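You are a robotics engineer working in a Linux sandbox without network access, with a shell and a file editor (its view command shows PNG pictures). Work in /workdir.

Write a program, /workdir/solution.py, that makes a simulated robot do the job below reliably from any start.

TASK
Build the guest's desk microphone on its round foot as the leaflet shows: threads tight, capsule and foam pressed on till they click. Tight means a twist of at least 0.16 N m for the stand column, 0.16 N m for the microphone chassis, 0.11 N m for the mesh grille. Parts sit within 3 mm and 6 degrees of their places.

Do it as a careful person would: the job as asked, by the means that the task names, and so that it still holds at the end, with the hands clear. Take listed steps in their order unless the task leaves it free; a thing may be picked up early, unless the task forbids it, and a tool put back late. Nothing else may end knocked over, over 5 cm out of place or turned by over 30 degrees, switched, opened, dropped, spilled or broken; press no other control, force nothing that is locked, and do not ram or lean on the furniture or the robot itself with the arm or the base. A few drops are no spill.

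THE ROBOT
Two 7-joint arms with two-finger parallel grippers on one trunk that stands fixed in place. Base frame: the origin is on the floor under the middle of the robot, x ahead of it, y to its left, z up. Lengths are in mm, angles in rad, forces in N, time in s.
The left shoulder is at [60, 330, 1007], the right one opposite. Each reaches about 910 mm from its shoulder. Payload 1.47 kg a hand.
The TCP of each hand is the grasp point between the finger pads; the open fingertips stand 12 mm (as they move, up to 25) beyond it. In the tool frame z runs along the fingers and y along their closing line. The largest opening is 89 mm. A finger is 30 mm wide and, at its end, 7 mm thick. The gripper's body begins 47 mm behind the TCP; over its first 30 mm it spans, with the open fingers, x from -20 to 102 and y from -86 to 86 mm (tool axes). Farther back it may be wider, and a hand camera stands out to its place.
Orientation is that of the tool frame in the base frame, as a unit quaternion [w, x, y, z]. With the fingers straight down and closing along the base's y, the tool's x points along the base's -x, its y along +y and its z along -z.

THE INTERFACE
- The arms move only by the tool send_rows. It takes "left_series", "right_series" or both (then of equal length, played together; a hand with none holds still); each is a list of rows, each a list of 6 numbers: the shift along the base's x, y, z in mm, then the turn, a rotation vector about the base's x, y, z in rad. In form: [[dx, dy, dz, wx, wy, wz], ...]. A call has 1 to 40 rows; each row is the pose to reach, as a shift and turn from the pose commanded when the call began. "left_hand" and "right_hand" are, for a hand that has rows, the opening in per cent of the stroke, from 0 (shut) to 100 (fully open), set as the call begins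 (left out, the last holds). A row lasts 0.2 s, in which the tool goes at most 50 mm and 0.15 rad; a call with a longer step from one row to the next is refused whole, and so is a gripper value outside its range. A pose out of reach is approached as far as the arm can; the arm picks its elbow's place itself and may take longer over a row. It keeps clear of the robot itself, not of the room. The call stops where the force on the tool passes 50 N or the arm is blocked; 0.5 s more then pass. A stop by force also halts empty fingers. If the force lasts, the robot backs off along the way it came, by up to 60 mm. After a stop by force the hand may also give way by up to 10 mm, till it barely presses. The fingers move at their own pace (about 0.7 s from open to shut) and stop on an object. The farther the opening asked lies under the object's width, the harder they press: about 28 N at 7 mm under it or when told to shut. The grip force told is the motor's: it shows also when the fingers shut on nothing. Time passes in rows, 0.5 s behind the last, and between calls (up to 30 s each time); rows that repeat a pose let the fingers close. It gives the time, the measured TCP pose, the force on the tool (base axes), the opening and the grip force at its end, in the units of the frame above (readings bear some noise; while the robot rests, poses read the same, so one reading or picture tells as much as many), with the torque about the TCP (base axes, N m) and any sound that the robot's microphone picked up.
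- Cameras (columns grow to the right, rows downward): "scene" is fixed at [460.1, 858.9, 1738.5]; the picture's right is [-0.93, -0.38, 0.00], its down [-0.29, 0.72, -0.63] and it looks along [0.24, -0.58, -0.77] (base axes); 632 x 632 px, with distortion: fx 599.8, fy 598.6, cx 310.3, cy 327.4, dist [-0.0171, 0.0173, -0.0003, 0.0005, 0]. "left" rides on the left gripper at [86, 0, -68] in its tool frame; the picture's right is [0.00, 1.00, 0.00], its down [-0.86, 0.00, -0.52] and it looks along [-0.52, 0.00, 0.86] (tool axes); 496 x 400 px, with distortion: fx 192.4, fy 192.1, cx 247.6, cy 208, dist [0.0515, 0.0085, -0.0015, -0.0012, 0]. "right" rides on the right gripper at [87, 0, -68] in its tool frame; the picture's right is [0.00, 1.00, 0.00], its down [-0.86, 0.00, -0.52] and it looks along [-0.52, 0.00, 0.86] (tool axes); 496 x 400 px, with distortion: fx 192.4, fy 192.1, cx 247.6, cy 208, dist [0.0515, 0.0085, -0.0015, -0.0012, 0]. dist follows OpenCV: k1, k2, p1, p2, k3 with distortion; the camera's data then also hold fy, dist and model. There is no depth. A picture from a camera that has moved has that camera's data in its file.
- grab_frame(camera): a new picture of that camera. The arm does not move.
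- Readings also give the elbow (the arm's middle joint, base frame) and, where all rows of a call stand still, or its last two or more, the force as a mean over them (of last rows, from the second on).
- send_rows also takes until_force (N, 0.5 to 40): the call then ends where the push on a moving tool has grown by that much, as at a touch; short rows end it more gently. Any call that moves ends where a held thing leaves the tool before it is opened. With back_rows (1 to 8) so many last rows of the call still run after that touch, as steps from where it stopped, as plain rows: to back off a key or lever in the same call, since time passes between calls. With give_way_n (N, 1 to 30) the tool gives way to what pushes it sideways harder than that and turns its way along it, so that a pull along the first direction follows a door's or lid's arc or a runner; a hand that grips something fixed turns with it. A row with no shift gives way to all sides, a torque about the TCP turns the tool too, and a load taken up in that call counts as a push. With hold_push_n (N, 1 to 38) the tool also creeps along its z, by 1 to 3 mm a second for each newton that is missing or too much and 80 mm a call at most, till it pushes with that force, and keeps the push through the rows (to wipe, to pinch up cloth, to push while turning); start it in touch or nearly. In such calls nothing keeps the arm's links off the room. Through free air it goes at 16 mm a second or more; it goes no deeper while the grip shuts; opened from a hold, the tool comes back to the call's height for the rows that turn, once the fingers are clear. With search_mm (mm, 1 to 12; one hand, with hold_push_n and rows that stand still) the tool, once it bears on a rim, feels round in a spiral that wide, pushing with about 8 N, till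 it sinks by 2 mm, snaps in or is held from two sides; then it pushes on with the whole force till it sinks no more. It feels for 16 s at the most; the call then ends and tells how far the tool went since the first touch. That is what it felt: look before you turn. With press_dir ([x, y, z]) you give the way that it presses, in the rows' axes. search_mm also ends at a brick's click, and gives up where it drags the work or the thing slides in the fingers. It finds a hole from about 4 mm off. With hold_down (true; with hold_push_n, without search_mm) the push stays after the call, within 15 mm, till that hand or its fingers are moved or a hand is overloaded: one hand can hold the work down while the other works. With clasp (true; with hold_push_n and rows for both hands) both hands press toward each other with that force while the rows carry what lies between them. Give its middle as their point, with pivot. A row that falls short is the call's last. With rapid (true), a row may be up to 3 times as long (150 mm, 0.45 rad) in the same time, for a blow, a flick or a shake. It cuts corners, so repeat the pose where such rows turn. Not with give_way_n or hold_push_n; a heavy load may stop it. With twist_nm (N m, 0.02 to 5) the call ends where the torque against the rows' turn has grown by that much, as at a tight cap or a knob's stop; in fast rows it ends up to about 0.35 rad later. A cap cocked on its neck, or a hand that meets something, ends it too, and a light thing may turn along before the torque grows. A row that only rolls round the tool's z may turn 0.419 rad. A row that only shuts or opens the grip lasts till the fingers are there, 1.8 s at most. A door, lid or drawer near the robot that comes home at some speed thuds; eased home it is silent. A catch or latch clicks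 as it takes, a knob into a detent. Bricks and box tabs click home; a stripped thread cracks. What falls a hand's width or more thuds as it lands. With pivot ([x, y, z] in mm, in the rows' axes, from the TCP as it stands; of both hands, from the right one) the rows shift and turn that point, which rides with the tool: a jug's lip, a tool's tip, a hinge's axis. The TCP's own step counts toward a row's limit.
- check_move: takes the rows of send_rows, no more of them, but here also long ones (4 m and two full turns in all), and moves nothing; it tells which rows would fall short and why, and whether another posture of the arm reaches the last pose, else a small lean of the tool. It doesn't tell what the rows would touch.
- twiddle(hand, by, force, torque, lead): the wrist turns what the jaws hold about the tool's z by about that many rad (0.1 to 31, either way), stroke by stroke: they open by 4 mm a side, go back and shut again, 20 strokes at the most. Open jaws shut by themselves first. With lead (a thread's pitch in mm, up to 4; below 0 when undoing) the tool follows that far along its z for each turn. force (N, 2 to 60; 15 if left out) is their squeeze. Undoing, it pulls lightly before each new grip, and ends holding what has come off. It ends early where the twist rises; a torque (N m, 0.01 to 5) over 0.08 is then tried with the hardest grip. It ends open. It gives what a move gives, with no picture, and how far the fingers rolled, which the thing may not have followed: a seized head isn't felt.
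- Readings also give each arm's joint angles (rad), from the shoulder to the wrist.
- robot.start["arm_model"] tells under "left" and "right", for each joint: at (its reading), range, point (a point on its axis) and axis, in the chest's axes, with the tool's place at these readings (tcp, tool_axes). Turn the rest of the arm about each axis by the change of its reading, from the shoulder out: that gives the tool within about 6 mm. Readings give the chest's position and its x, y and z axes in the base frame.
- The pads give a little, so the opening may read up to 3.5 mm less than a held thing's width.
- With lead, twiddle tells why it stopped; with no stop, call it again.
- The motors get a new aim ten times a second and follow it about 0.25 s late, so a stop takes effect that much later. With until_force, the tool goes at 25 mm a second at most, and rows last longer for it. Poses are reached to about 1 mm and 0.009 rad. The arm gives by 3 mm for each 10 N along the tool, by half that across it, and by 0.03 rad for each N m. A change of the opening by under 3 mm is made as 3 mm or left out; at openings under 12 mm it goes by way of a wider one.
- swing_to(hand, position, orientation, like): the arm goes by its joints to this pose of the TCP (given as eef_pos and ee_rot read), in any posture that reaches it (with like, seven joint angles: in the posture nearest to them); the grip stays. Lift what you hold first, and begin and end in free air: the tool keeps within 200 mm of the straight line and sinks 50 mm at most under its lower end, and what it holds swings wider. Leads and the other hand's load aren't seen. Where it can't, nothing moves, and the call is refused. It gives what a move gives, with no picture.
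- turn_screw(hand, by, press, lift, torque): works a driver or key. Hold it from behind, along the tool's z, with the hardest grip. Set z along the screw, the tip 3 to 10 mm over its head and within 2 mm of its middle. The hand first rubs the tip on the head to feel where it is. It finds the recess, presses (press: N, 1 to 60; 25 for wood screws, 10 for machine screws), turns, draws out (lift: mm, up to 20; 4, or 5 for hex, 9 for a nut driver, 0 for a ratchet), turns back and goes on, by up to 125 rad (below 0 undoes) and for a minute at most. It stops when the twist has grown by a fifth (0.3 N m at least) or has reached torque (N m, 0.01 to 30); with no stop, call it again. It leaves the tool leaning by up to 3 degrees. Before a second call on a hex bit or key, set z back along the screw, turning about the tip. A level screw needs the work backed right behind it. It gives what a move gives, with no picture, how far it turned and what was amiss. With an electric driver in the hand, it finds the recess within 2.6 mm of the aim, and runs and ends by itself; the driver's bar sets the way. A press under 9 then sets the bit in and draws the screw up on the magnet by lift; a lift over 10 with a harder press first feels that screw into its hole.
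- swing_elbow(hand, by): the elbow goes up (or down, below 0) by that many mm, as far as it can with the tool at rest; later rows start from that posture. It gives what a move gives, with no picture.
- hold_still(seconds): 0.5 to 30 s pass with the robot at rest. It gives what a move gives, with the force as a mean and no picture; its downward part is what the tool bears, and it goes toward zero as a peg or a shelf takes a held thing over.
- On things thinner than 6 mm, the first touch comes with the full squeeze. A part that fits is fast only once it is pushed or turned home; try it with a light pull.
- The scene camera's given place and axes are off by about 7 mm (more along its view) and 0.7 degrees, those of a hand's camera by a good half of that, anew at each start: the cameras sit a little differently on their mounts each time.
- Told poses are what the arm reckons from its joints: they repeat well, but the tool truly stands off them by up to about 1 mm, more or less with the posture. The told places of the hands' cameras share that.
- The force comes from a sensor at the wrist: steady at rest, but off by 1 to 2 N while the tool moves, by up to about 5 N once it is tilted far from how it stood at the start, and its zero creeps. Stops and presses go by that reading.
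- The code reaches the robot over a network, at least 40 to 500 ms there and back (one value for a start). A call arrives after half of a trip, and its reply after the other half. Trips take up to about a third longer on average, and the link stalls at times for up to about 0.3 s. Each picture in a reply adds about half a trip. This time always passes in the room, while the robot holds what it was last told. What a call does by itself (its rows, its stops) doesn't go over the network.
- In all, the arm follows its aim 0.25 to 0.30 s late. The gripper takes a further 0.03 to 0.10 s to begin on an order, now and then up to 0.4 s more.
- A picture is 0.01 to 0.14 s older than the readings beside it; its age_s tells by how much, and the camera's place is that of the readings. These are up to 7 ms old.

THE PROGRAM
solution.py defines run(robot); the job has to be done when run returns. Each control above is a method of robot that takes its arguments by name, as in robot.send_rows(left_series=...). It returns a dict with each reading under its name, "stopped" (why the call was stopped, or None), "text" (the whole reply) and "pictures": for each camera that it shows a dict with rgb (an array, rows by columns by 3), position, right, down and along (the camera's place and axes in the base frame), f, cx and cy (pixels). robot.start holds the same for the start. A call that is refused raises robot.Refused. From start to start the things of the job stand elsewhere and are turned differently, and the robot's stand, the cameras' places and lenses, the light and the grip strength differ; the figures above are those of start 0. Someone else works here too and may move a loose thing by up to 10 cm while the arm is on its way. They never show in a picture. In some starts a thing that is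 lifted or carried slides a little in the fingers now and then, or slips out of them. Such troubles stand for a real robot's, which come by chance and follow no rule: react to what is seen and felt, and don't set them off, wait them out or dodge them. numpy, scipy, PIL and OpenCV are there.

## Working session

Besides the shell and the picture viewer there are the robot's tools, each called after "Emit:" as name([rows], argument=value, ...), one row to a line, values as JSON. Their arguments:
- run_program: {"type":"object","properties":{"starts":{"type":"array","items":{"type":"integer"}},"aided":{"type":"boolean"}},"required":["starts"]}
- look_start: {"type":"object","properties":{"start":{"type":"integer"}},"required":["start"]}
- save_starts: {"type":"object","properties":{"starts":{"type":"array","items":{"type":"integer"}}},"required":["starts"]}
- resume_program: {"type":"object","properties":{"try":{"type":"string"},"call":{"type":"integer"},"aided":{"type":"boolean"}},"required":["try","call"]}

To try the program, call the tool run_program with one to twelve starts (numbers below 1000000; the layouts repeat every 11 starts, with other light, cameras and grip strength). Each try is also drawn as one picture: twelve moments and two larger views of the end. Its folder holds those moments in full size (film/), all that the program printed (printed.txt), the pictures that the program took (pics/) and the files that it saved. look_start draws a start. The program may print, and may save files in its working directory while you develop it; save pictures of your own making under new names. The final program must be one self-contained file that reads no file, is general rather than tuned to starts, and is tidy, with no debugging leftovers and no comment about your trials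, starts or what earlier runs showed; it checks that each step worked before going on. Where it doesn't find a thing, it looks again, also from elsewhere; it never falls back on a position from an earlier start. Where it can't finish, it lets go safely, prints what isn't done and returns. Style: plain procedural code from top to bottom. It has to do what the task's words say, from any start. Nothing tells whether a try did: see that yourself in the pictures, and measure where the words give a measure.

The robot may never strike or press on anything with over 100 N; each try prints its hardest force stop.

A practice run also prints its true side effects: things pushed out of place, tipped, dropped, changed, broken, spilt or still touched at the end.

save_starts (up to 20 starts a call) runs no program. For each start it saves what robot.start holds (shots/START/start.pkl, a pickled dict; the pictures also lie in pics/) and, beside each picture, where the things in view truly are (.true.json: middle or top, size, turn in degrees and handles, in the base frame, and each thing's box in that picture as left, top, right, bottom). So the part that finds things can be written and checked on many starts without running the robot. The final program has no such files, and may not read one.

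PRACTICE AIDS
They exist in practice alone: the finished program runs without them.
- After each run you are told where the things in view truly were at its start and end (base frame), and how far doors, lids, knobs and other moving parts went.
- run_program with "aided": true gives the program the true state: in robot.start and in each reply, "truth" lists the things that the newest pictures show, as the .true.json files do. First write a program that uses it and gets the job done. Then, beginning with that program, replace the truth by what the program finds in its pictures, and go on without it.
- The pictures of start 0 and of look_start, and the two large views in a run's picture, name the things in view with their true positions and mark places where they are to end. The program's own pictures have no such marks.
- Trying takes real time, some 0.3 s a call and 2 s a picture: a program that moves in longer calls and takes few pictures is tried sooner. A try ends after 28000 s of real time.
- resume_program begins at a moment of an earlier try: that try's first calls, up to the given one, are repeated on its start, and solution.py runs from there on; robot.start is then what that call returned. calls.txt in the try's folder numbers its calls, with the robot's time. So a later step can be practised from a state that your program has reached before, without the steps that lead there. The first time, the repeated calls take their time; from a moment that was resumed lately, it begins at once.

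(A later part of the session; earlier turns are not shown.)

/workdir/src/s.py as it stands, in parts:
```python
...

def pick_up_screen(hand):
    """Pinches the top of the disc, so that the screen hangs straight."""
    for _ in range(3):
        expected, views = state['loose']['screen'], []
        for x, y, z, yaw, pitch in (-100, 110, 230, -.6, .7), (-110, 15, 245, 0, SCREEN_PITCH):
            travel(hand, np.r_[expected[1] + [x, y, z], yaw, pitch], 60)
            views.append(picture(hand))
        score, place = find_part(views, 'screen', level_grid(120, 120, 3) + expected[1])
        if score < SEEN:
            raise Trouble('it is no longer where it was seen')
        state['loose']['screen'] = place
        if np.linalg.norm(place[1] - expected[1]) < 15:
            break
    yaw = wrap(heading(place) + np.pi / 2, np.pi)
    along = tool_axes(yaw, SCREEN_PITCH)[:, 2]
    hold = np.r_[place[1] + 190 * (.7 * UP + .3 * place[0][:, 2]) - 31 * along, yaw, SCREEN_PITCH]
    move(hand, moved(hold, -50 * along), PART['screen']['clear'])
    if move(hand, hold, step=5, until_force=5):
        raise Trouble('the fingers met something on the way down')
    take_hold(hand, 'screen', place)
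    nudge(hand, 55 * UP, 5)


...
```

```bash
cd /workdir; for r in 24 26; do grep -E 'steps|jump' runs/018_start$r/log.txt; sed -n '/pick_up_screen/,$p' runs/018_start$r/log.txt | grep -v -E 'press/nudge l 3|settle|end' | sed 's/_run_code\///; s/_run_module_code\///; s/run_path\///; s/pick_up_screen/pus/' | cut -c1-150; grep -E 'overview' runs/018_start$r/log.txt | grep -o 'q \[.*'; done
```

```text
  34    37 steps 0.2:0.8,-0.2 0.4:0.7,-0.1 0.6:0.7,-0.2 0.8:0.7,-0.1 1.0:0.7,-0.1 1.2:2.0,0.2 1.4:1.9,0.2 1.6:1.9,0.2 1.8:1.9,0.2 2.0:1.9,0.2 1.8:1.9,0.2 1.6:1.9,0.2 1.4:1.9,0.2 1.2:1.9,0.2 1.0:1.9,0.2 0.8:0.7,-0.4 0.6:0.8,-0.4 0.4:0.8,-0.4 0.2:0.8,-0.4 0.0:0.8,-0.3 -0.2:-0.5,0.1 -0.4:-0.4,0.2 -0.6:-0.4,0.2 -0.8:-0.4,0.2 -0.6:-0.4,0.2 -0.4:-0.4,0.2 -0.2:-0.4,0.2 -0.0:-0.4,0.2
  62    61 steps 0.2:-0.4,0.2 0.4:-0.4,0.2 0.6:0.3,1.0 0.8:0.2,1.0 1.0:0.2,1.0 1.2:0.2,1.0 1.4:0.2,1.0 1.6:0.7,2.0 1.8:0.6,2.1 2.0:0.6,2.1 1.8:0.6,2.1 1.6:0.6,2.0 1.4:0.6,2.0 1.2:-0.1,1.2 1.0:0.0,1.1 0.8:0.0,1.1 0.6:0.0,1.1 0.4:0.0,1.1 0.2:-0.1,-0.1 0.0:-0.2,0.1 -0.2:-0.2,0.1 -0.4:1.1,-0.2 -0.6:1.0,-0.2 -0.8:1.0,-0.2 -0.6:1.0,-0.2 -0.4:1.0,-0.2 -0.2:1.0,-0.2 -0.0:1.0,-0.2
  70    71 jump 0.1,0.5 0.1,-0.1 -0.3,0.4 -0.2,0.4 -0.4,0.1 -0.2,0.4 -0.3,0.4 -0.3,-0.2
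  78    81 jump -0.1,-0.1 -0.1,0.6 0.2,-0.2 -0.2,0.0 -0.0,-0.1 0.3,0.1 0.2,-0.0 0.2,-0.4
  86    91 jump -0.0,0.2 -0.0,-0.1 0.0,0.3 0.5,0.4 0.3,0.1 -0.1,-0.0 0.8,0.3 0.2,-0.0
 119   144    . pus/travel/move l 20 [549.2 273.3 983.5] F [-0.1  0.3 -0.1] -0.04 w 59.9 q [-0.5  0.3 -0.3] <screen 29 166 z754 y-85 t2> 
 121   161    . pus/travel/move l 5 [539.1 177.6 999.8] F [-0.6  0.   0. ] -0.01 w 59.9 q [-0.8  0.4  0.9] <screen 29 166 z754 y-85 t2> 
 122   162 find screen [14, 15] 0.39 [0.2 0.7 0.1 0.5] 
 123   162    . pus/move l 2 [ 601.3  159.8 1008.3] F [-0.1  0.4 -0.5] -0.05 w 40.0 q [-0.6  0.5  0.9] <screen 29 166 z754 y-85 t2> 
 124   168    . pus/move l 10 [630.  163.2 968.9] F [-0.2  0.   0.3] -0.01 w 40.0 q [-0.6  0.3  0.9] <screen 29 166 z754 y-85 t2> 
 125   170    . pus/take_hold/grip l 1 [630.  163.2 968.9] F [-0.2 -0.3  0.3] 0.0 w 9.2 q [-0.6  0.3  0.9] <screen 29 164 z754 y-85 t0> 
 125   172 hold screen 9.2 [0.1 0.7] [-114.8    0.   182.5] [0.  0.7 0.1 0.5]
 126   172    . pus/nudge l 12 [ 629.3  162.7 1023.9] F [ 0.1 -0.1 -0.9] -0.01 w 9.2 q [-0.5  0.5  0.8] <screen 28 164 z809 y-84 t0> 
 127   175    . _run_module_as_main/move l 24 [ 601.1  -64.8 1023.3] F [-0.2 -0.1 -0.5] -0.02 w 9.2 q [-0.3  0.7  0.9] <screen 0 -65 z808 y-90 t0> 
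 128   180    . _run_module_as_main/move r 8 [ 548.  -161.2  875.6] F [ 0.3  0.4 -0.2] 0.01 w 88.8 q [ 1.3  0.4 -1.8] <screen 0 -66 z809 y-90 t0> 
 130   182    . _run_module_as_main/move r 9 [ 687.4 -164.7  874.3] F [-0.2  0.2 -0.2] 0.0 w 88.8 q [ 0.2  1.8 -2. ] <screen 1 -66 z808 y-90 t0> 
 132   186    . _run_module_as_main/move l 2 [ 600.9  -60.  1017.2] F [-0.2  0.   0.2] -0.02 w 9.2 q [-0.3  0.6  0.9] <screen 0 -60 z802 y-90 t0> 
 133   187    . lower/move l 2 [ 601.1  -59.7 1010.7] F [ 0.  -0.4 -0.2] 0.02 w 9.2 q [-0.3  0.6  0.9] <screen -1 -60 z795 y-89 t0> 
 135   189    . lower/nudge l 5 [602.4 -60.2 990.5] F [-0.1 -0.1 -0.1] 0.0 w 9.2 q [-0.3  0.6  1. ] <screen 0 -60 z775 y-89 t0> 
 136   190    . lower/nudge l 8 [602.  -60.4 985.1] F [-0.5 -0.2  0.6] 0.01 w 9.2 q [-0.3  0.6  1. ] <screen 0 -60 z770 y-89 t0> ['stopped in row 6 (l
 136   192 lowered [-0.2 -0.2  0.2] <screen 0 -60 z770 y-89 t0> False
 137   192    . _run_module_as_main/grip l 1 [602.  -60.3 985. ] F [-0.3 -0.3  0.4] 0.01 w 18.1 q [-0.3  0.6  1. ] <screen 0 -63 z770 y-89 t1> 
 138   193    . _run_module_as_main/_run_code l 10 [602.  -60.4 985.1] F [-0.4 -0.2  0.2] 0.01 w 18.1 q [-0.3  0.6  1. ] <screen 0 -63 z770 y-89 t1> 
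 140   196    . _run_module_as_main/grip l 1 [602.  -60.3 985. ] F [-0.5 -0.2  0.4] 0.01 w 9.2 q [-0.3  0.6  1. ] <screen 0 -60 z770 y-89 t0> 
 141   197    . _run_module_as_main/nudge l 1 [602.  -60.3 985. ] F [-0.4 -0.1  0.4] 0.0 w 9.2 q [-0.3  0.6  1. ] <screen 0 -60 z770 y-89 t0> 
 153   212    . press/nudge l 2 [604.2 -60.2 984.3] F [ 1.6 -0.1  5.4] 0.0 w 9.2 q [-0.3  0.6  1. ] <screen 1 -60 z770 y-89 t0> 
 154   213    . _run_module_as_main/grip l 1 [604.1 -60.  984.2] F [-0.6 -0.2  0.3] 0.0 w 18.1 q [-0.3  0.6  1. ] <screen -1 -60 z770 y-90 t1> 
 155   215    . _run_module_as_main/_run_code l 10 [604.2 -60.  984.3] F [-0.7 -0.2  0.4] 0.01 w 18.1 q [-0.3  0.6  1. ] <screen 0 -60 z770 y-90 t0> 
 157   218    . _run_module_as_main/grip l 1 [604.2 -60.1 984.3] F [-0.6 -0.2  0.2] 0.01 w 30.0 q [-0.3  0.6  1. ] <screen 0 -60 z770 y-90 t0> 
 158   219    . _run_module_as_main/nudge l 1 [604.1 -60.1 984.3] F [-0.7 -0.3  0.3] 0.01 w 30.0 q [-0.3  0.6  1. ] <screen 0 -60 z770 y-90 t0> 
 159   220    . _run_module_as_main/grip l 1 [604.1 -60.  984.3] F [-0.6 -0.1  0.4] 0.01 w 8.9 q [-0.3  0.6  1. ] <screen 0 -60 z770 y-90 t0> 
 160   221    . _run_module_as_main/nudge l 1 [604.  -59.3 984.2] F [ 0.8 -0.7  4.7] 0.03 w 9.2 q [-0.3  0.5  1. ] <screen 0 -60 z770 y-89 t0> 
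 161   222    . _run_module_as_main/grip l 1 [604.  -59.  984.2] F [-0.3  0.   0.5] -0.01 w 18.1 q [-0.3  0.5  1. ] <screen 0 -62 z770 y-90 t1> 
 162   223    . _run_module_as_main/_run_code l 10 [604.  -59.  984.2] F [-0.1  0.1  0.3] -0.02 w 18.1 q [-0.3  0.5  1. ] <screen 0 -62 z770 y-90 t1> 
 164   226    . _run_module_as_main/grip l 1 [604.  -59.  984.2] F [-0.2  0.1  0.4] -0.02 w 30.0 q [-0.3  0.5  1. ] <screen 0 -62 z770 y-90 t1> 
 165   227    . _run_module_as_main/nudge l 1 [602.8 -59.8 979.2] F [-0.3 -0.5  0.1] 0.04 w 30.0 q [-0.3  0.6  1. ] <screen 0 -62 z770 y-90 t1> 
 166   228    . _run_module_as_main/grip l 1 [602.8 -59.7 978.9] F [-0.4 -0.6  0.2] 0.05 w 9.2 q [-0.3  0.6  1. ] <screen 0 -60 z770 y-90 t0> 
 167   230    . _run_module_as_main/nudge l 1 [601.9 -56.6 979. ] F [ 0.1 -2.   0.3] -0.02 w 9.2 q [-0.3  0.5  1. ] <screen -1 -58 z770 y-90 t1> 
 168   230    . _run_module_as_main/grip l 1 [602.6 -55.6 979.4] F [-0.1  0.1  0.2] -0.02 w 18.1 q [-0.3  0.6  1. ] <screen 0 -58 z770 y-90 t1> 
 169   231    . _run_module_as_main/_run_code l 10 [602.5 -55.7 979.4] F [-0.1  0.2  0. ] -0.03 w 18.1 q [-0.3  0.6  1. ] <screen 0 -58 z770 y-90 t1> 
 171   234    . _run_module_as_main/grip l 1 [602.5 -55.7 979.4] F [-0.1  0.2  0.3] -0.03 w 30.0 q [-0.3  0.6  1. ] <screen 0 -58 z770 y-90 t1> 
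 172   235    . _run_module_as_main/nudge l 1 [601.9 -59.9 979.2] F [-0.1 -0.1  0.2] 0.0 w 30.0 q [-0.3  0.6  1. ] <screen 0 -58 z770 y-90 t1> 
 173   236    . _run_module_as_main/grip l 1 [602.  -59.8 979.2] F [-0.2 -0.1  0.2] 0.0 w 9.2 q [-0.3  0.6  1. ] <screen 0 -60 z770 y-90 t0> 
 174   238    . _run_module_as_main/nudge l 1 [602.5 -61.7 979.1] F [-0.2  1.2  0.3] -0.03 w 9.2 q [-0.3  0.6  1. ] <screen 0 -61 z770 y-90 t0> 
 175   238    . _run_module_as_main/grip l 1 [602.2 -61.4 979.3] F [-0.3  0.   0.1] -0.02 w 18.1 q [-0.3  0.6  1. ] <screen 0 -62 z770 y-90 t1> 
 176   239    . _run_module_as_main/_run_code l 10 [602.2 -61.4 979.3] F [-0.4  0.3  0.1] -0.03 w 18.1 q [-0.3  0.6  1. ] <screen 0 -60 z770 y-90 t0> 
 178   242    . _run_module_as_main/grip l 1 [602.2 -61.4 979.3] F [-0.2  0.1  0.1] -0.02 w 30.0 q [-0.3  0.6  1. ] <screen 0 -60 z770 y-90 t0> 
 179   243    . _run_module_as_main/nudge l 1 [602.6 -60.4 979.1] F [-0.5 -0.1  0. ] 0.0 w 30.0 q [-0.3  0.6  1. ] <screen 0 -60 z770 y-90 t0> 
 180   244    . _run_module_as_main/grip l 1 [602.6 -60.4 979.2] F [-0.5  0.   0. ] 0.0 w 8.9 q [-0.3  0.6  1. ] <screen 0 -60 z770 y-90 t0> 
 181   246    . _run_module_as_main/nudge l 1 [602.6 -60.4 979.2] F [-0.4  0.1  0. ] -0.01 w 8.9 q [-0.3  0.6  1. ] <screen 0 -60 z770 y-90 t0> 
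 185   250    . press/nudge l 1 [602.6 -60.1 979.1] F [-0.4 -0.4  2.1] 0.0 w 8.9 q [-0.3  0.6  1. ] <screen 0 -60 z770 y-90 t0> 
 186   251    . _run_module_as_main/grip l 1 [602.3 -60.3 978. ] F [-0.6 -0.3  0.1] 0.01 w 18.1 q [-0.3  0.6  1. ] <screen 0 -60 z770 y-90 t0> 
 187   252    . _run_module_as_main/_run_code l 10 [602.4 -60.3 978.1] F [-0.6 -0.5  0.2] 0.03 w 18.1 q [-0.3  0.6  1. ] <screen 0 -60 z770 y-90 t0> 
 189   255    . _run_module_as_main/grip l 1 [602.4 -60.3 978.1] F [-0.6 -0.4  0.3] 0.03 w 30.0 q [-0.3  0.6  1. ] <screen 0 -60 z770 y-90 t0> 
 190   256    . _run_module_as_main/nudge l 1 [602.4 -60.3 978.1] F [-0.5 -0.4  0.2] 0.02 w 30.0 q [-0.3  0.6  1. ] <screen 0 -60 z770 y-90 t0> 
q [ 0.6  0.7 -0.6]  
q [ 0.9  0.7 -0.3]  
q [ 0.5  0.7 -0.2]  
q [0.6 0.7 0.1]  
  34    46 steps 0.2:0.0,-0.1 0.4:0.0,0.0 0.6:0.0,0.0 0.8:-0.2,0.0 1.0:0.9,-0.4 1.2:1.4,0.3 1.4:1.3,0.3 1.6:1.3,0.3 1.8:1.3,0.3 2.0:1.3,0.3 1.8:1.3,0.3 1.6:1.3,0.3 1.4:1.3,0.3 1.2:1.3,0.3 1.0:1.3,0.3 0.8:1.3,0.3 0.6:-0.1,0.1 0.4:0.0,0.1 0.2:-0.1,0.1 0.0:-0.1,0.1 -0.2:-0.1,0.1 -0.4:-0.1,0.1 -0.6:0.0,0.1 -0.8:-0.8,0.6 -0.6:-0.8,0.6 -0.4:-0.8,0.6 -0.2:0.2,0.0 -0.0:0.1,0.0
  62    78 steps 0.2:0.1,0.0 0.4:0.1,0.0 0.6:0.1,0.0 0.8:-0.5,1.6 1.0:-0.4,1.5 1.2:-0.4,1.5 1.4:-0.4,1.5 1.6:-0.4,1.5 1.8:-0.4,1.5 2.0:0.3,2.2 1.8:0.2,2.2 1.6:-0.5,1.3 1.4:-0.4,1.3 1.2:-0.4,1.3 1.0:-0.4,1.3 0.8:-0.4,1.3 0.6:-0.4,1.3 0.4:0.1,-0.1 0.2:0.1,0.0 0.0:0.1,0.0 -0.2:0.0,0.0 -0.4:0.1,0.0 -0.6:0.1,0.0 -0.8:0.0,0.0 -0.6:0.1,0.0 -0.4:0.1,0.0 -0.2:0.1,0.0 -0.0:0.1,0.0
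  70    90 jump -0.7,0.1 -0.2,0.0 -0.3,-0.1 -0.5,0.1 -0.8,0.1 -0.4,0.6 -1.0,0.5 -0.5,-0.2
  78   103 jump -0.2,-0.1 -0.1,-0.6 -0.3,-0.5 -0.3,0.2 -0.0,0.3 -0.4,0.0 -0.4,0.1 -0.3,-0.1
  86   115 jump -0.3,0.2 -0.3,0.3 0.2,-0.1 -0.5,-0.1 -0.4,-0.8 -0.4,-0.4 0.3,-0.4 -0.2,-0.0
 126   197    . pus/travel/move l 18 [651.6 215.8 984.3] F [ 0.1 -0.1 -0.1] 0.02 w 60.0 q [-0.5  0.3 -0.2] <screen 121 158 z754 y-89 t2> 
 128   215    . pus/travel/move l 5 [642.7 121.1 998.8] F [ 0.   0.  -0.1] 0.02 w 60.0 q [-0.8  0.5  1. ] <screen 121 158 z754 y-89 t2> 
 129   218 find screen [15, 16] 0.42 [ 1.2  1.2 -0.3 -0.3] 
 130   218    . pus/move l 2 [ 701.9  105.2 1008.3] F [ 0.1 -0.2  0. ] 0.03 w 40.0 q [-0.9  0.7  1. ] <screen 121 158 z754 y-89 t2> 
 131   224    . pus/move l 11 [732.1 106.6 969. ] F [ 0.2 -0.2 -0.1] 0.03 w 40.0 q [-1.   0.6  1. ] <screen 121 158 z754 y-89 t2> 
 132   227    . pus/take_hold/grip l 1 [732.  106.6 968.6] F [ 0.  -0.3 -0.1] 0.01 w 9.2 q [-1.   0.6  1. ] <screen 121 156 z754 y-89 t0> 
 132   229 hold screen 9.2 [0.  0.7] [-115.1    0.   182.4] [ 1.1  1.6 -0.2 -0.1]
 133   229    . pus/nudge l 12 [ 732.   106.3 1023.6] F [ 0.4 -0.3 -0.4] 0.04 w 9.2 q [-0.9  0.7  0.9] <screen 121 156 z809 y-89 t0> 
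 134   232    . _run_module_as_main/move l 23 [ 611.  -116.2 1023.7] F [ 0.3 -0.1 -0.4] 0.04 w 9.2 q [-1.   1.   1.3] <screen -1 -66 z804 y-89 t1> 
 135   238    . _run_module_as_main/move r 8 [ 557.5 -211.9  874.5] F [-0.4 -0.1  0.1] -0.03 w 88.4 q [ 1.2  0.5 -1.9] <screen -1 -66 z804 y-89 t1> 
 137   240    . _run_module_as_main/move r 9 [ 693.5 -216.2  874.5] F [-0.1 -0.4  0.2] -0.03 w 88.8 q [ 0.2  1.8 -2. ] <screen -1 -66 z804 y-89 t1> ['
 139   244    . _run_module_as_main/move l 2 [ 610.7 -110.8 1016.9] F [-0.1 -0.2 -0.3] 0.03 w 9.2 q [-1.   1.   1.3] <screen -1 -61 z798 y-90 t1> 
 140   246    . lower/move l 2 [ 611.2 -110.1 1010.1] F [ 0.  -0.1 -0.5] 0.03 w 9.2 q [-1.1  1.   1.3] <screen 0 -59 z791 y-89 t1> 
 145   252    . lower/nudge l 5 [ 610.6 -112.1  990.3] F [ 2.6 -0.1 -0.4] 0.01 w 9.2 q [-1.1  1.   1.4] <screen 0 -61 z772 y-89 t0> 
 146   254    . lower/nudge l 8 [ 610.6 -112.6  988.5] F [ 1.4 -0.3  0.6] 0.02 w 9.2 q [-1.1  1.   1.4] <screen 0 -61 z770 y-89 t0> ['stopped in row 6
 146   256 lowered [ 2.3 -0.8  3.9] <screen 0 -61 z770 y-89 t0> False
 147   256    . _run_module_as_main/grip l 1 [ 609.9 -112.   989. ] F [ 0.1 -0.1 -0.1] 0.03 w 18.0 q [-1.1  1.   1.4] <screen 0 -59 z770 y-89 t1> 
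 148   257    . _run_module_as_main/_run_code l 10 [ 609.9 -112.   989.1] F [ 0.1 -0.1 -0.2] 0.03 w 18.0 q [-1.1  1.   1.4] <screen 0 -59 z770 y-89 t1
 150   260    . _run_module_as_main/grip l 1 [ 609.9 -112.   989. ] F [ 0.1 -0.2 -0.1] 0.03 w 9.2 q [-1.1  1.   1.4] <screen 0 -61 z770 y-89 t0> 
 151   262    . _run_module_as_main/nudge l 1 [ 609.9 -112.   989. ] F [ 0.1 -0.1 -0.2] 0.04 w 9.2 q [-1.1  1.   1.4] <screen 0 -61 z770 y-89 t0> 
 164   282    . press/nudge l 2 [ 611.  -112.1  988.3] F [ 1.3 -0.2  6.7] 0.02 w 9.2 q [-1.1  1.   1.4] <screen 1 -61 z770 y-89 t0> 
 165   283    . _run_module_as_main/grip l 1 [ 610.7 -111.9  988.1] F [ 0.1 -0.4 -0.1] 0.05 w 18.0 q [-1.1  1.   1.4] <screen 1 -63 z770 y-90 t1> 
 166   285    . _run_module_as_main/_run_code l 10 [ 610.8 -111.9  988.3] F [ 0.2 -0.3 -0.1] 0.04 w 18.0 q [-1.1  1.   1.4] <screen 1 -63 z770 y-90 t1
 168   288    . _run_module_as_main/grip l 1 [ 610.8 -111.9  988.3] F [ 0.1 -0.3 -0.1] 0.04 w 30.0 q [-1.1  1.   1.4] <screen 1 -63 z770 y-90 t1> 
 169   290    . _run_module_as_main/nudge l 1 [ 610.8 -111.9  988.3] F [ 0.2 -0.4 -0.1] 0.04 w 30.0 q [-1.1  1.   1.4] <screen 1 -63 z770 y-90 t1> 
 170   291    . _run_module_as_main/grip l 1 [ 610.8 -111.9  988.3] F [ 0.1 -0.4  0. ] 0.05 w 9.2 q [-1.1  1.   1.4] <screen 1 -61 z770 y-89 t0> 
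 171   292    . _run_module_as_main/nudge l 1 [ 610.9 -110.9  988.1] F [ 1.5 -0.5  5.3] 0.02 w 9.2 q [-1.1  0.9  1.4] <screen 1 -60 z770 y-89 t0> 
 172   293    . _run_module_as_main/grip l 1 [ 611.  -110.8  988.1] F [ 0.4 -0.1  0.1] 0.02 w 18.0 q [-1.1  0.9  1.4] <screen 1 -58 z770 y-89 t1> 
 173   295    . _run_module_as_main/_run_code l 10 [ 611.  -110.8  988.2] F [ 0.4 -0.1  0. ] 0.03 w 18.0 q [-1.1  0.9  1.4] <screen 1 -58 z770 y-89 t1
 175   298    . _run_module_as_main/grip l 1 [ 611.1 -110.7  988.2] F [0.4 0.  0. ] 0.01 w 30.0 q [-1.1  0.9  1.4] <screen 1 -57 z770 y-89 t2> 
 176   300    . _run_module_as_main/nudge l 1 [ 610.6 -111.8  982.7] F [ 0.2 -0.2 -0.3] 0.03 w 30.0 q [-1.1  1.   1.4] <screen 1 -57 z770 y-90 t2> 
 177   301    . _run_module_as_main/grip l 1 [ 610.4 -111.9  982.2] F [ 0.2 -0.2  0. ] 0.01 w 9.2 q [-1.1  1.   1.4] <screen 1 -61 z770 y-90 t0> 
 178   303    . _run_module_as_main/nudge l 1 [ 610.  -109.   982.1] F [ 0.2 -1.8  0. ] -0.01 w 9.2 q [-1.1  0.9  1.4] <screen 0 -59 z770 y-90 t1> 
 179   304    . _run_module_as_main/grip l 1 [ 609.8 -107.6  982.1] F [0.1 0.  0.1] 0.01 w 18.0 q [-1.1  0.9  1.4] <screen 0 -58 z770 y-90 t1> 
 180   305    . _run_module_as_main/_run_code l 10 [ 609.8 -107.8  982.1] F [0.2 0.1 0. ] 0.0 w 18.0 q [-1.1  0.9  1.4] <screen 0 -58 z770 y-90 t1> 
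 182   308    . _run_module_as_main/grip l 1 [ 609.8 -107.8  982.1] F [0.2 0.  0.1] 0.01 w 30.0 q [-1.1  0.9  1.4] <screen 0 -58 z770 y-90 t1> 
 183   310    . _run_module_as_main/nudge l 1 [ 610.3 -111.7  982.3] F [ 0.4  0.  -0.1] 0.02 w 30.0 q [-1.1  1.   1.4] <screen 0 -58 z770 y-90 t1> 
 184   311    . _run_module_as_main/grip l 1 [ 610.1 -111.8  982.2] F [0.2 0.  0. ] 0.02 w 9.2 q [-1.1  1.   1.4] <screen 0 -61 z770 y-90 t0> 
 185   313    . _run_module_as_main/nudge l 1 [ 610.2 -113.4  982.2] F [ 0.3  1.  -0.1] 0.04 w 9.2 q [-1.1  1.   1.4] <screen 1 -62 z770 y-90 t0> 
 186   314    . _run_module_as_main/grip l 1 [ 609.8 -113.9  982.4] F [0.1 0.  0. ] 0.02 w 18.0 q [-1.1  1.   1.4] <screen 0 -63 z770 y-90 t1> 
 187   315    . _run_module_as_main/_run_code l 10 [ 609.9 -113.8  982.5] F [0.  0.  0.1] 0.01 w 18.0 q [-1.1  1.   1.4] <screen 0 -63 z770 y-90 t1> 
 189   318    . _run_module_as_main/grip l 1 [ 609.9 -113.8  982.5] F [0.2 0.  0. ] 0.02 w 30.0 q [-1.1  1.   1.4] <screen 0 -63 z770 y-90 t1> 
 190   320    . _run_module_as_main/nudge l 1 [ 609.7 -112.4  982.6] F [0.2 0.  0.1] 0.01 w 30.0 q [-1.1  1.   1.4] <screen 0 -63 z770 y-90 t1> 
 191   321    . _run_module_as_main/grip l 1 [ 609.8 -112.5  982.7] F [0.2 0.  0. ] 0.01 w 8.8 q [-1.1  1.   1.4] <screen 0 -61 z770 y-90 t0> 
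 192   323    . _run_module_as_main/nudge l 1 [ 609.8 -112.5  982.7] F [0.2 0.  0. ] 0.01 w 8.8 q [-1.1  1.   1.4] <screen 0 -61 z770 y-90 t0> 
 196   328    . press/nudge l 1 [ 610.1 -112.5  982.7] F [-0.2 -0.3  2.2] 0.02 w 8.8 q [-1.1  1.   1.4] <screen 1 -61 z770 y-90 t0> 
 197   330    . _run_module_as_main/grip l 1 [ 610.1 -112.   981.5] F [0.3 0.  0.1] 0.02 w 18.0 q [-1.1  1.   1.4] <screen 1 -63 z770 y-90 t1> 
 198   331    . _run_module_as_main/_run_code l 10 [ 610.1 -112.   981.3] F [ 0.3 -0.1  0.1] 0.03 w 18.0 q [-1.1  1.   1.4] <screen 1 -63 z770 y-90 t1
 200   334    . _run_module_as_main/grip l 1 [ 610.1 -112.   981.3] F [0.3 0.  0. ] 0.02 w 30.0 q [-1.1  1.   1.4] <screen 1 -63 z770 y-90 t1> 
 201   336    . _run_module_as_main/nudge l 1 [ 610.1 -112.   981.3] F [0.3 0.  0.1] 0.02 w 30.0 q [-1.1  1.   1.4] <screen 1 -63 z770 y-90 t1> 
q [ 0.6  0.7 -0.6]  
q [ 0.8  0.7 -0.3]  
q [ 0.5  0.7 -0.2]  
q [0.5 0.7 0.2]  
```

```bash
cd /workdir; cat mk.sh; wc -l src/*.py; ls runs | tail -20
```

```text
cd /workdir; if [ "$1" = d ]; then cat src/m.py src/v.py src/f.py src/s.py src/d.py > solution.py; else cat src/m.py src/v.py src/f.py src/s.py > solution.py; fi; python3 -c "import solution"; rm -rf __pycache__; wc -l solution.py
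   69 src/d.py
  136 src/f.py
  269 src/m.py
  529 src/s.py
  196 src/v.py
   99 src/x1.py
 1298 total
012_start7
013_start7
014_start7
015_start24
015_start27
016_start22
016_start23
016_start25
016_start26
016_start27
016_start28
016_start29
016_start30
016_start31
016_start32
017_start24
017_start27
017_start33
018_start24
018_start26
```

```bash
cd /workdir; cat src/m.py
```

```text
"""Builds the guest's desk microphone on its round foot.

Lengths are in mm and angles in rad. A hand's pose is (x, y, z, yaw, pitch). A thing's place is
(axes, origin), with the origin in the middle of its underside.
"""
import cv2
import numpy as np
from scipy.spatial.transform import Rotation

SIDE = {'left': 1, 'right': -1}
SHOULDER = {hand: np.array([60., 330. * side, 1007.]) for hand, side in SIDE.items()}
DESK, TRAY, FOOT_TOP = 750., 754., 770.
UP = np.array([0., 0., 1.])

# The parts in the leaflet's order. 'grip' is the TCP's height over the part's underside, 'held' and 'clear' are
# the openings on the part and off it. The underside meets the work at 'mouth', is known to have gone in below
# 'entered', comes to rest at 'touch' and ends at 'seat'.
COLUMNS = 'hand radius height grip held clear mouth entered touch seat'.split()
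PART = {name: dict(zip(COLUMNS, row)) for name, row in dict(
    ring=('left', 21, 10, 25, 40, 62, 795, 783, 770, 770),
    column=('left', 12, 82, 58, 24, 50, 795, 789, 784, 780),
    cube=('left', 37, 36, 44, 52, 76, 862, 792, 780, 780),
    mount=('left', 50, 42, 49, 36, 14, 862, 852, 842, 842),
    chassis=('right', 24, 88, 76, 39, 62, 862, 857.5, 853, 850),
    board=('right', 17, 54, 64, 2.3, 26, 938, 920, 905, 876),
    sleeve=('right', 24, 64, 61, 48, 70, 938, 873, 870, 870),
    capsule=('right', 18, 30, 42, 31.5, 56, 941, 935.5, 933, 932),
    grille=('right', 24, 50, 38, 47.5, 70, 962, 940.5, 937, 934),
    foam=('right', 30, 54, 41, 56, 82, 984, 955, 940, 940),
    screen=('left', 38, 228, 215, 9, 40, 792, 778, 770, 770)).items()}

state = {}


class Trouble(Exception):
    """A step did not go as it should."""


# Shapes

def turned(vector):
    return cv2.Rodrigues(np.asarray(vector, float))[0]


def wrap(angle, period=2 * np.pi):
    return (angle + period / 2) % period - period / 2


def drum(radius, bottom, top, bore=0., top_radius=None, at=(0, 0, 0), turn=(0, 0, 0)):
    return dict(radii=(radius, top_radius or radius), bore=bore, low=np.array([-1e3, -1e3, bottom]),
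                high=np.array([1e3, 1e3, top]), at=np.array(at, float), turn=turned(turn))


def block(low, high, yaw=0.):
    return dict(low=np.minimum(low, high) * 1., high=np.maximum(low, high) * 1., at=np.zeros(3), turn=turned((0, 0, yaw)))


DIAGONALS = np.pi / 4 + np.arange(4) * np.pi / 2
SHAPE = dict(
    tray=[block((-160, -110, 0), (160, 110, 8))],
    foot=[drum(78, 0, 16), drum(78, 16, 20, top_radius=73.2), drum(4.3, 20, 44.5), block((53, -10.4, 20), (67.2, 10.4, 39.5))],
    ring=[drum(20.8, 0, 10, bore=5.3)],
    column=[drum(11.4, 0, 62.7), drum(4, 62.7, 81.7)],
    cube=[block((-26, -26, 0), (26, 26, 36)), drum(12.8, 0, 36)],
    mount=[drum(50, 30, 42, bore=46.3), drum(28.5, 33.5, 41, bore=26), drum(13.4, 0, 9),
           *[block((13.4, -3.8, 0), (50, 3.8, 3), a) for a in DIAGONALS],
           *[block((47, -3.8, 3), (50, 3.8, 30), a) for a in DIAGONALS]],
    chassis=[drum(24, 0, 20), drum(20.7, 20, 26), *[block((13.6, -5.5, 26), (19.3, 5.5, 85), a) for a in (0, np.pi)]],
    board=[block((-15.5, -1, 0), (15.5, 1, 54))],
    sleeve=[drum(24, 0, 63.5, bore=21)],
    capsule=[drum(18.2, 6, 14.3), drum(15.8, 14.3, 29)],
    grille=[drum(23.7, 0, 7), drum(23.3, 7, 45.3), drum(23.3, 45.3, 49.5, top_radius=21)],
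    foam=[drum(29.2, 0, 46.5)],
    screen=[block((-3, -6, 0), (3, 6, 22)), drum(7, 22, 46), drum(3, 46, 152),
            drum(38, -4.5, 4.5, at=(0, 0, 190), turn=(0, np.pi / 2, 0))])


def standing(x, y, yaw=0., level=TRAY):
    return turned((0, 0, yaw)), np.array([x, y, level], float)


def shifted(place, shift=(0, 0, 0), turn=(0, 0, 0)):
    """A place moved and turned in its own axes."""
    return place[0] @ turned(turn), place[1] + place[0] @ shift


def heading(place):
    return np.arctan2(place[0][1, 0], place[0][0, 0])


def seat(name):
    """Where a part belongs."""
    return shifted(state['foot'], (60 * (name == 'screen'), 0, PART[name]['seat'] - DESK))


def things(*skipped):
    """The shapes and places of what is known to stand on the desk."""
    places = {'foot': state['foot'], **state['loose'], **{name: seat(name) for name in state['built']}}
    return [(SHAPE[name], place) for name, place in places.items() if place and name not in skipped]


def distance(solids, place, points):
    """How near the nearest of the points comes to a thing."""
    gaps = []
    for solid in solids:
        local = ((points - place[1]) @ place[0] - solid['at']) @ solid['turn']
        beyond = np.maximum(solid['low'] - local, local - solid['high'])
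        if 'radii' in solid:
            beyond[..., 0] = np.hypot(local[..., 0], local[..., 1]) - max(solid['radii'])
        gaps.append((beyond.clip(0) ** 2).sum(-1))
    return np.sqrt(np.min(gaps, 0))


# Moving

def tool_axes(yaw, pitch=0.):
    """Fingers down, the camera toward yaw, the fingers swung toward the camera's side by pitch."""
    c, s, cp, sp = np.cos(yaw), np.sin(yaw), np.cos(pitch), np.sin(pitch)
    return np.array([[c * cp, s, c * sp], [s * cp, -c, s * sp], [sp, 0, -cp]])


def tcp(hand):
    return np.array(state['reply'][hand + '_eef_pos'], float)


def axes(hand):
    return Rotation.from_quat(np.roll(state['reply'][hand + '_ee_rot'], -1)).as_matrix()


def width(hand):
    return state['reply'][hand + '_grip_width']


def fingertip(opening):
    """How far the fingertips stand beyond the TCP."""
    return np.interp(opening, [0, 30, 48, 59, 75, 89], [24.5, 24, 22.8, 21, 17, 12])


def outward(hand, spot):
    return np.arctan2(spot[1] - SHOULDER[hand][1], spot[0] - SHOULDER[hand][0])


def pose(hand):
    spot, turn = tcp(hand), axes(hand)
    ahead = outward(hand, spot)
    yaw = ahead + wrap(np.arctan2(turn[0, 1], -turn[1, 1]) - ahead)
    return np.r_[spot, yaw, np.arctan2(turn[2, 0], -turn[2, 2])]


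def moved(goal, shift):
    return np.r_[goal[:3] + shift, goal[3:]]


def reachable(hand, goal, stretch=637., twist=2.65):
    along = tool_axes(*goal[3:])[:, 2]
    wrist = np.asarray(goal[:3]) - 247 * along - SHOULDER[hand]
    axial = wrist @ along
    return (np.hypot(axial, np.linalg.norm(wrist - axial * along) - 76) < stretch
            and abs(goal[3] - outward(hand, goal)) < twist)


def send(hand, rows, opening=None, **options):
    """Sends rows; a stop that was not asked for is a trouble."""
    asked = bool(options)
    if opening is not None:
        options[hand + '_hand'] = float(np.clip(opening / .89, 0, 100))
    options[hand + '_series'] = np.asarray(rows, float).tolist()
    reply = state['reply'] = state['robot'].send_rows(**options)
    state['clicked'] |= 'snap' in reply['text'] or 'click' in reply['text']
    if 'left the tool' in (reply['stopped'] or ''):
        state['held'] = None
        raise Trouble('it slipped out of the fingers')
    if reply['stopped'] and not asked:
        raise Trouble(reply['stopped'])
    return reply


def between(start, goals, step, turn):
    poses = []
    for goal in np.atleast_2d(np.asarray(goals, float)):
        change = goal - start
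        count = int(np.ceil(max(1e-3, np.linalg.norm(change[:3]) / step, np.linalg.norm(change[3:]) / turn)))
        poses += [start + change * (k + 1) / count for k in range(count)]
        start = goal
    return poses


def move(hand, goals, opening=None, step=40., **options):
    """Goes through the poses in straight lines, and tells whether it was stopped."""
    poses = between(pose(hand), goals, step, .135)
    for first in range(0, len(poses), 38):
        rows = [np.zeros(6)]
        for goal in between(pose(hand), poses[first:first + 38], 48, .14)[:40]:
            turn = Rotation.from_matrix(tool_axes(*goal[3:]) @ axes(hand).T).as_rotvec()
            if np.linalg.norm(turn - rows[-1][3:]) > np.pi:
                turn *= 1 - 2 * np.pi / np.linalg.norm(turn)
            rows.append(np.r_[goal[:3] - tcp(hand), turn])
        if send(hand, rows[1:], opening, **options)['stopped']:
            return True
    return False


def nudge(hand, shift, step=15., **options):
    """Shifts the commanded pose, and tells whether it was stopped."""
    count = int(np.linalg.norm(shift) // step) + 1
    return bool(send(hand, np.outer(np.arange(1, count + 1) / count, np.r_[shift, 0, 0, 0]), **options)['stopped'])


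def grip(hand, opening):
    send(hand, [np.zeros(6)], opening)


def roll(hand, angle, sink=0., step=.39, **options):
    """Turns the upright hand about its own axis, anticlockwise seen from above, and tells whether it was stopped."""
    count = int(abs(angle) // step) + 1
    return bool(send(hand, np.outer(np.arange(1, count + 1) / count, [0, 0, -sink, 0, 0, angle]), **options)['stopped'])


def hand_spheres(opening):
    """The hand as spheres in its own axes: x, y, z, radius."""
    spheres = [(60, 0, -85, 18), (95, 0, -82, 19), (-42, 0, -100, 20), (0, 0, -190, 42), (0, 0, -240, 45)]
    for side in (1, -1):
        spheres += [(x, side * (opening / 2 + 5), z, 7) for x in (-9, 9) for z in (17, 2, -13)]
        spheres += [(0, side * (opening / 2 + 18), -30, 15), (0, side * (38 + .42 * opening), -58, 16),
                    (0, side * 20, -68, 24), (0, side * 24, -100, 30), (0, side * 16, -145, 38)]
    return np.array(spheres, float)


def clearance(poses, spheres, *skipped):
    """The least gap, over these poses, to the known things and to all that stands behind the trays."""
    centres = np.array([p[:3] + spheres[:, :3] @ tool_axes(*p[3:]).T for p in poses])
    behind = np.hypot((state['far'] - centres[..., 0]).clip(0), (centres[..., 2] - 930).clip(0))
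    gaps = [behind] + [distance(solids, place, centres) for solids, place in things(*skipped)]
    return (np.min(gaps, 0) - spheres[:, 3]).min()


def route(hand, goal, spheres):
    """The shortest of some simple ways to a pose that keeps clear of the things; else the clearest."""
    start, ways = pose(hand), []
    for level in [start[2], start[2] + 30, *np.arange(goal[2], 1080, 30)]:
        first, last = np.r_[start[:2], level, start[3:]], np.r_[goal[:2], level, goal[3:]]
        ways += [[last], [first, last]]
        for lane in min(start[0], goal[0]) - np.array([0, 50, 100, 160]):
            ways.append([first, np.r_[lane, first[1:]], np.r_[lane, last[1:]], last])
            ways.append([np.r_[lane, first[1:]], np.r_[lane, last[1:]], last])
    ways = [[b for a, b in zip([start] + way, way + [goal]) if np.abs(a - b).max() > .01] or [goal] for way in ways]
    ways = [way for way in ways if all(reachable(hand, p, 645, 2.9) for p in way[:-1])] + [[goal]]
    ways.sort(key=lambda way: len(between(start, way, 10, .035)))
    wanted = min(20., clearance([start, goal], spheres) - 1)
    gaps = []
    for way in ways:
        gaps.append(clearance(between(start, way, 15, .14), spheres))
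        if gaps[-1] >= wanted:
            break
    return ways[np.argmax(gaps)]


def travel(hand, goal, opening=None):
    """Goes to a pose, round the things in the way."""
    spheres = hand_spheres(max(opening or 0, width(hand)))
    if state['held'] and state['held']['hand'] == hand:
        part, (turn, origin) = PART[state['held']['name']], state['held']['place']
        rim = [(part['radius'] * np.cos(a), part['radius'] * np.sin(a), z) for a in np.arange(12) * np.pi / 6 for z in (0, part['height'])]
        spheres = np.r_[spheres, np.c_[rim @ turn.T + origin, np.full(24, 2)]]
    move(hand, route(hand, np.asarray(goal, float), spheres), opening, 25 if state['held'] else 40)


def withdraw(hand):
    travel(hand, [430, 330 * SIDE[hand], 1000, 0, .2])
```

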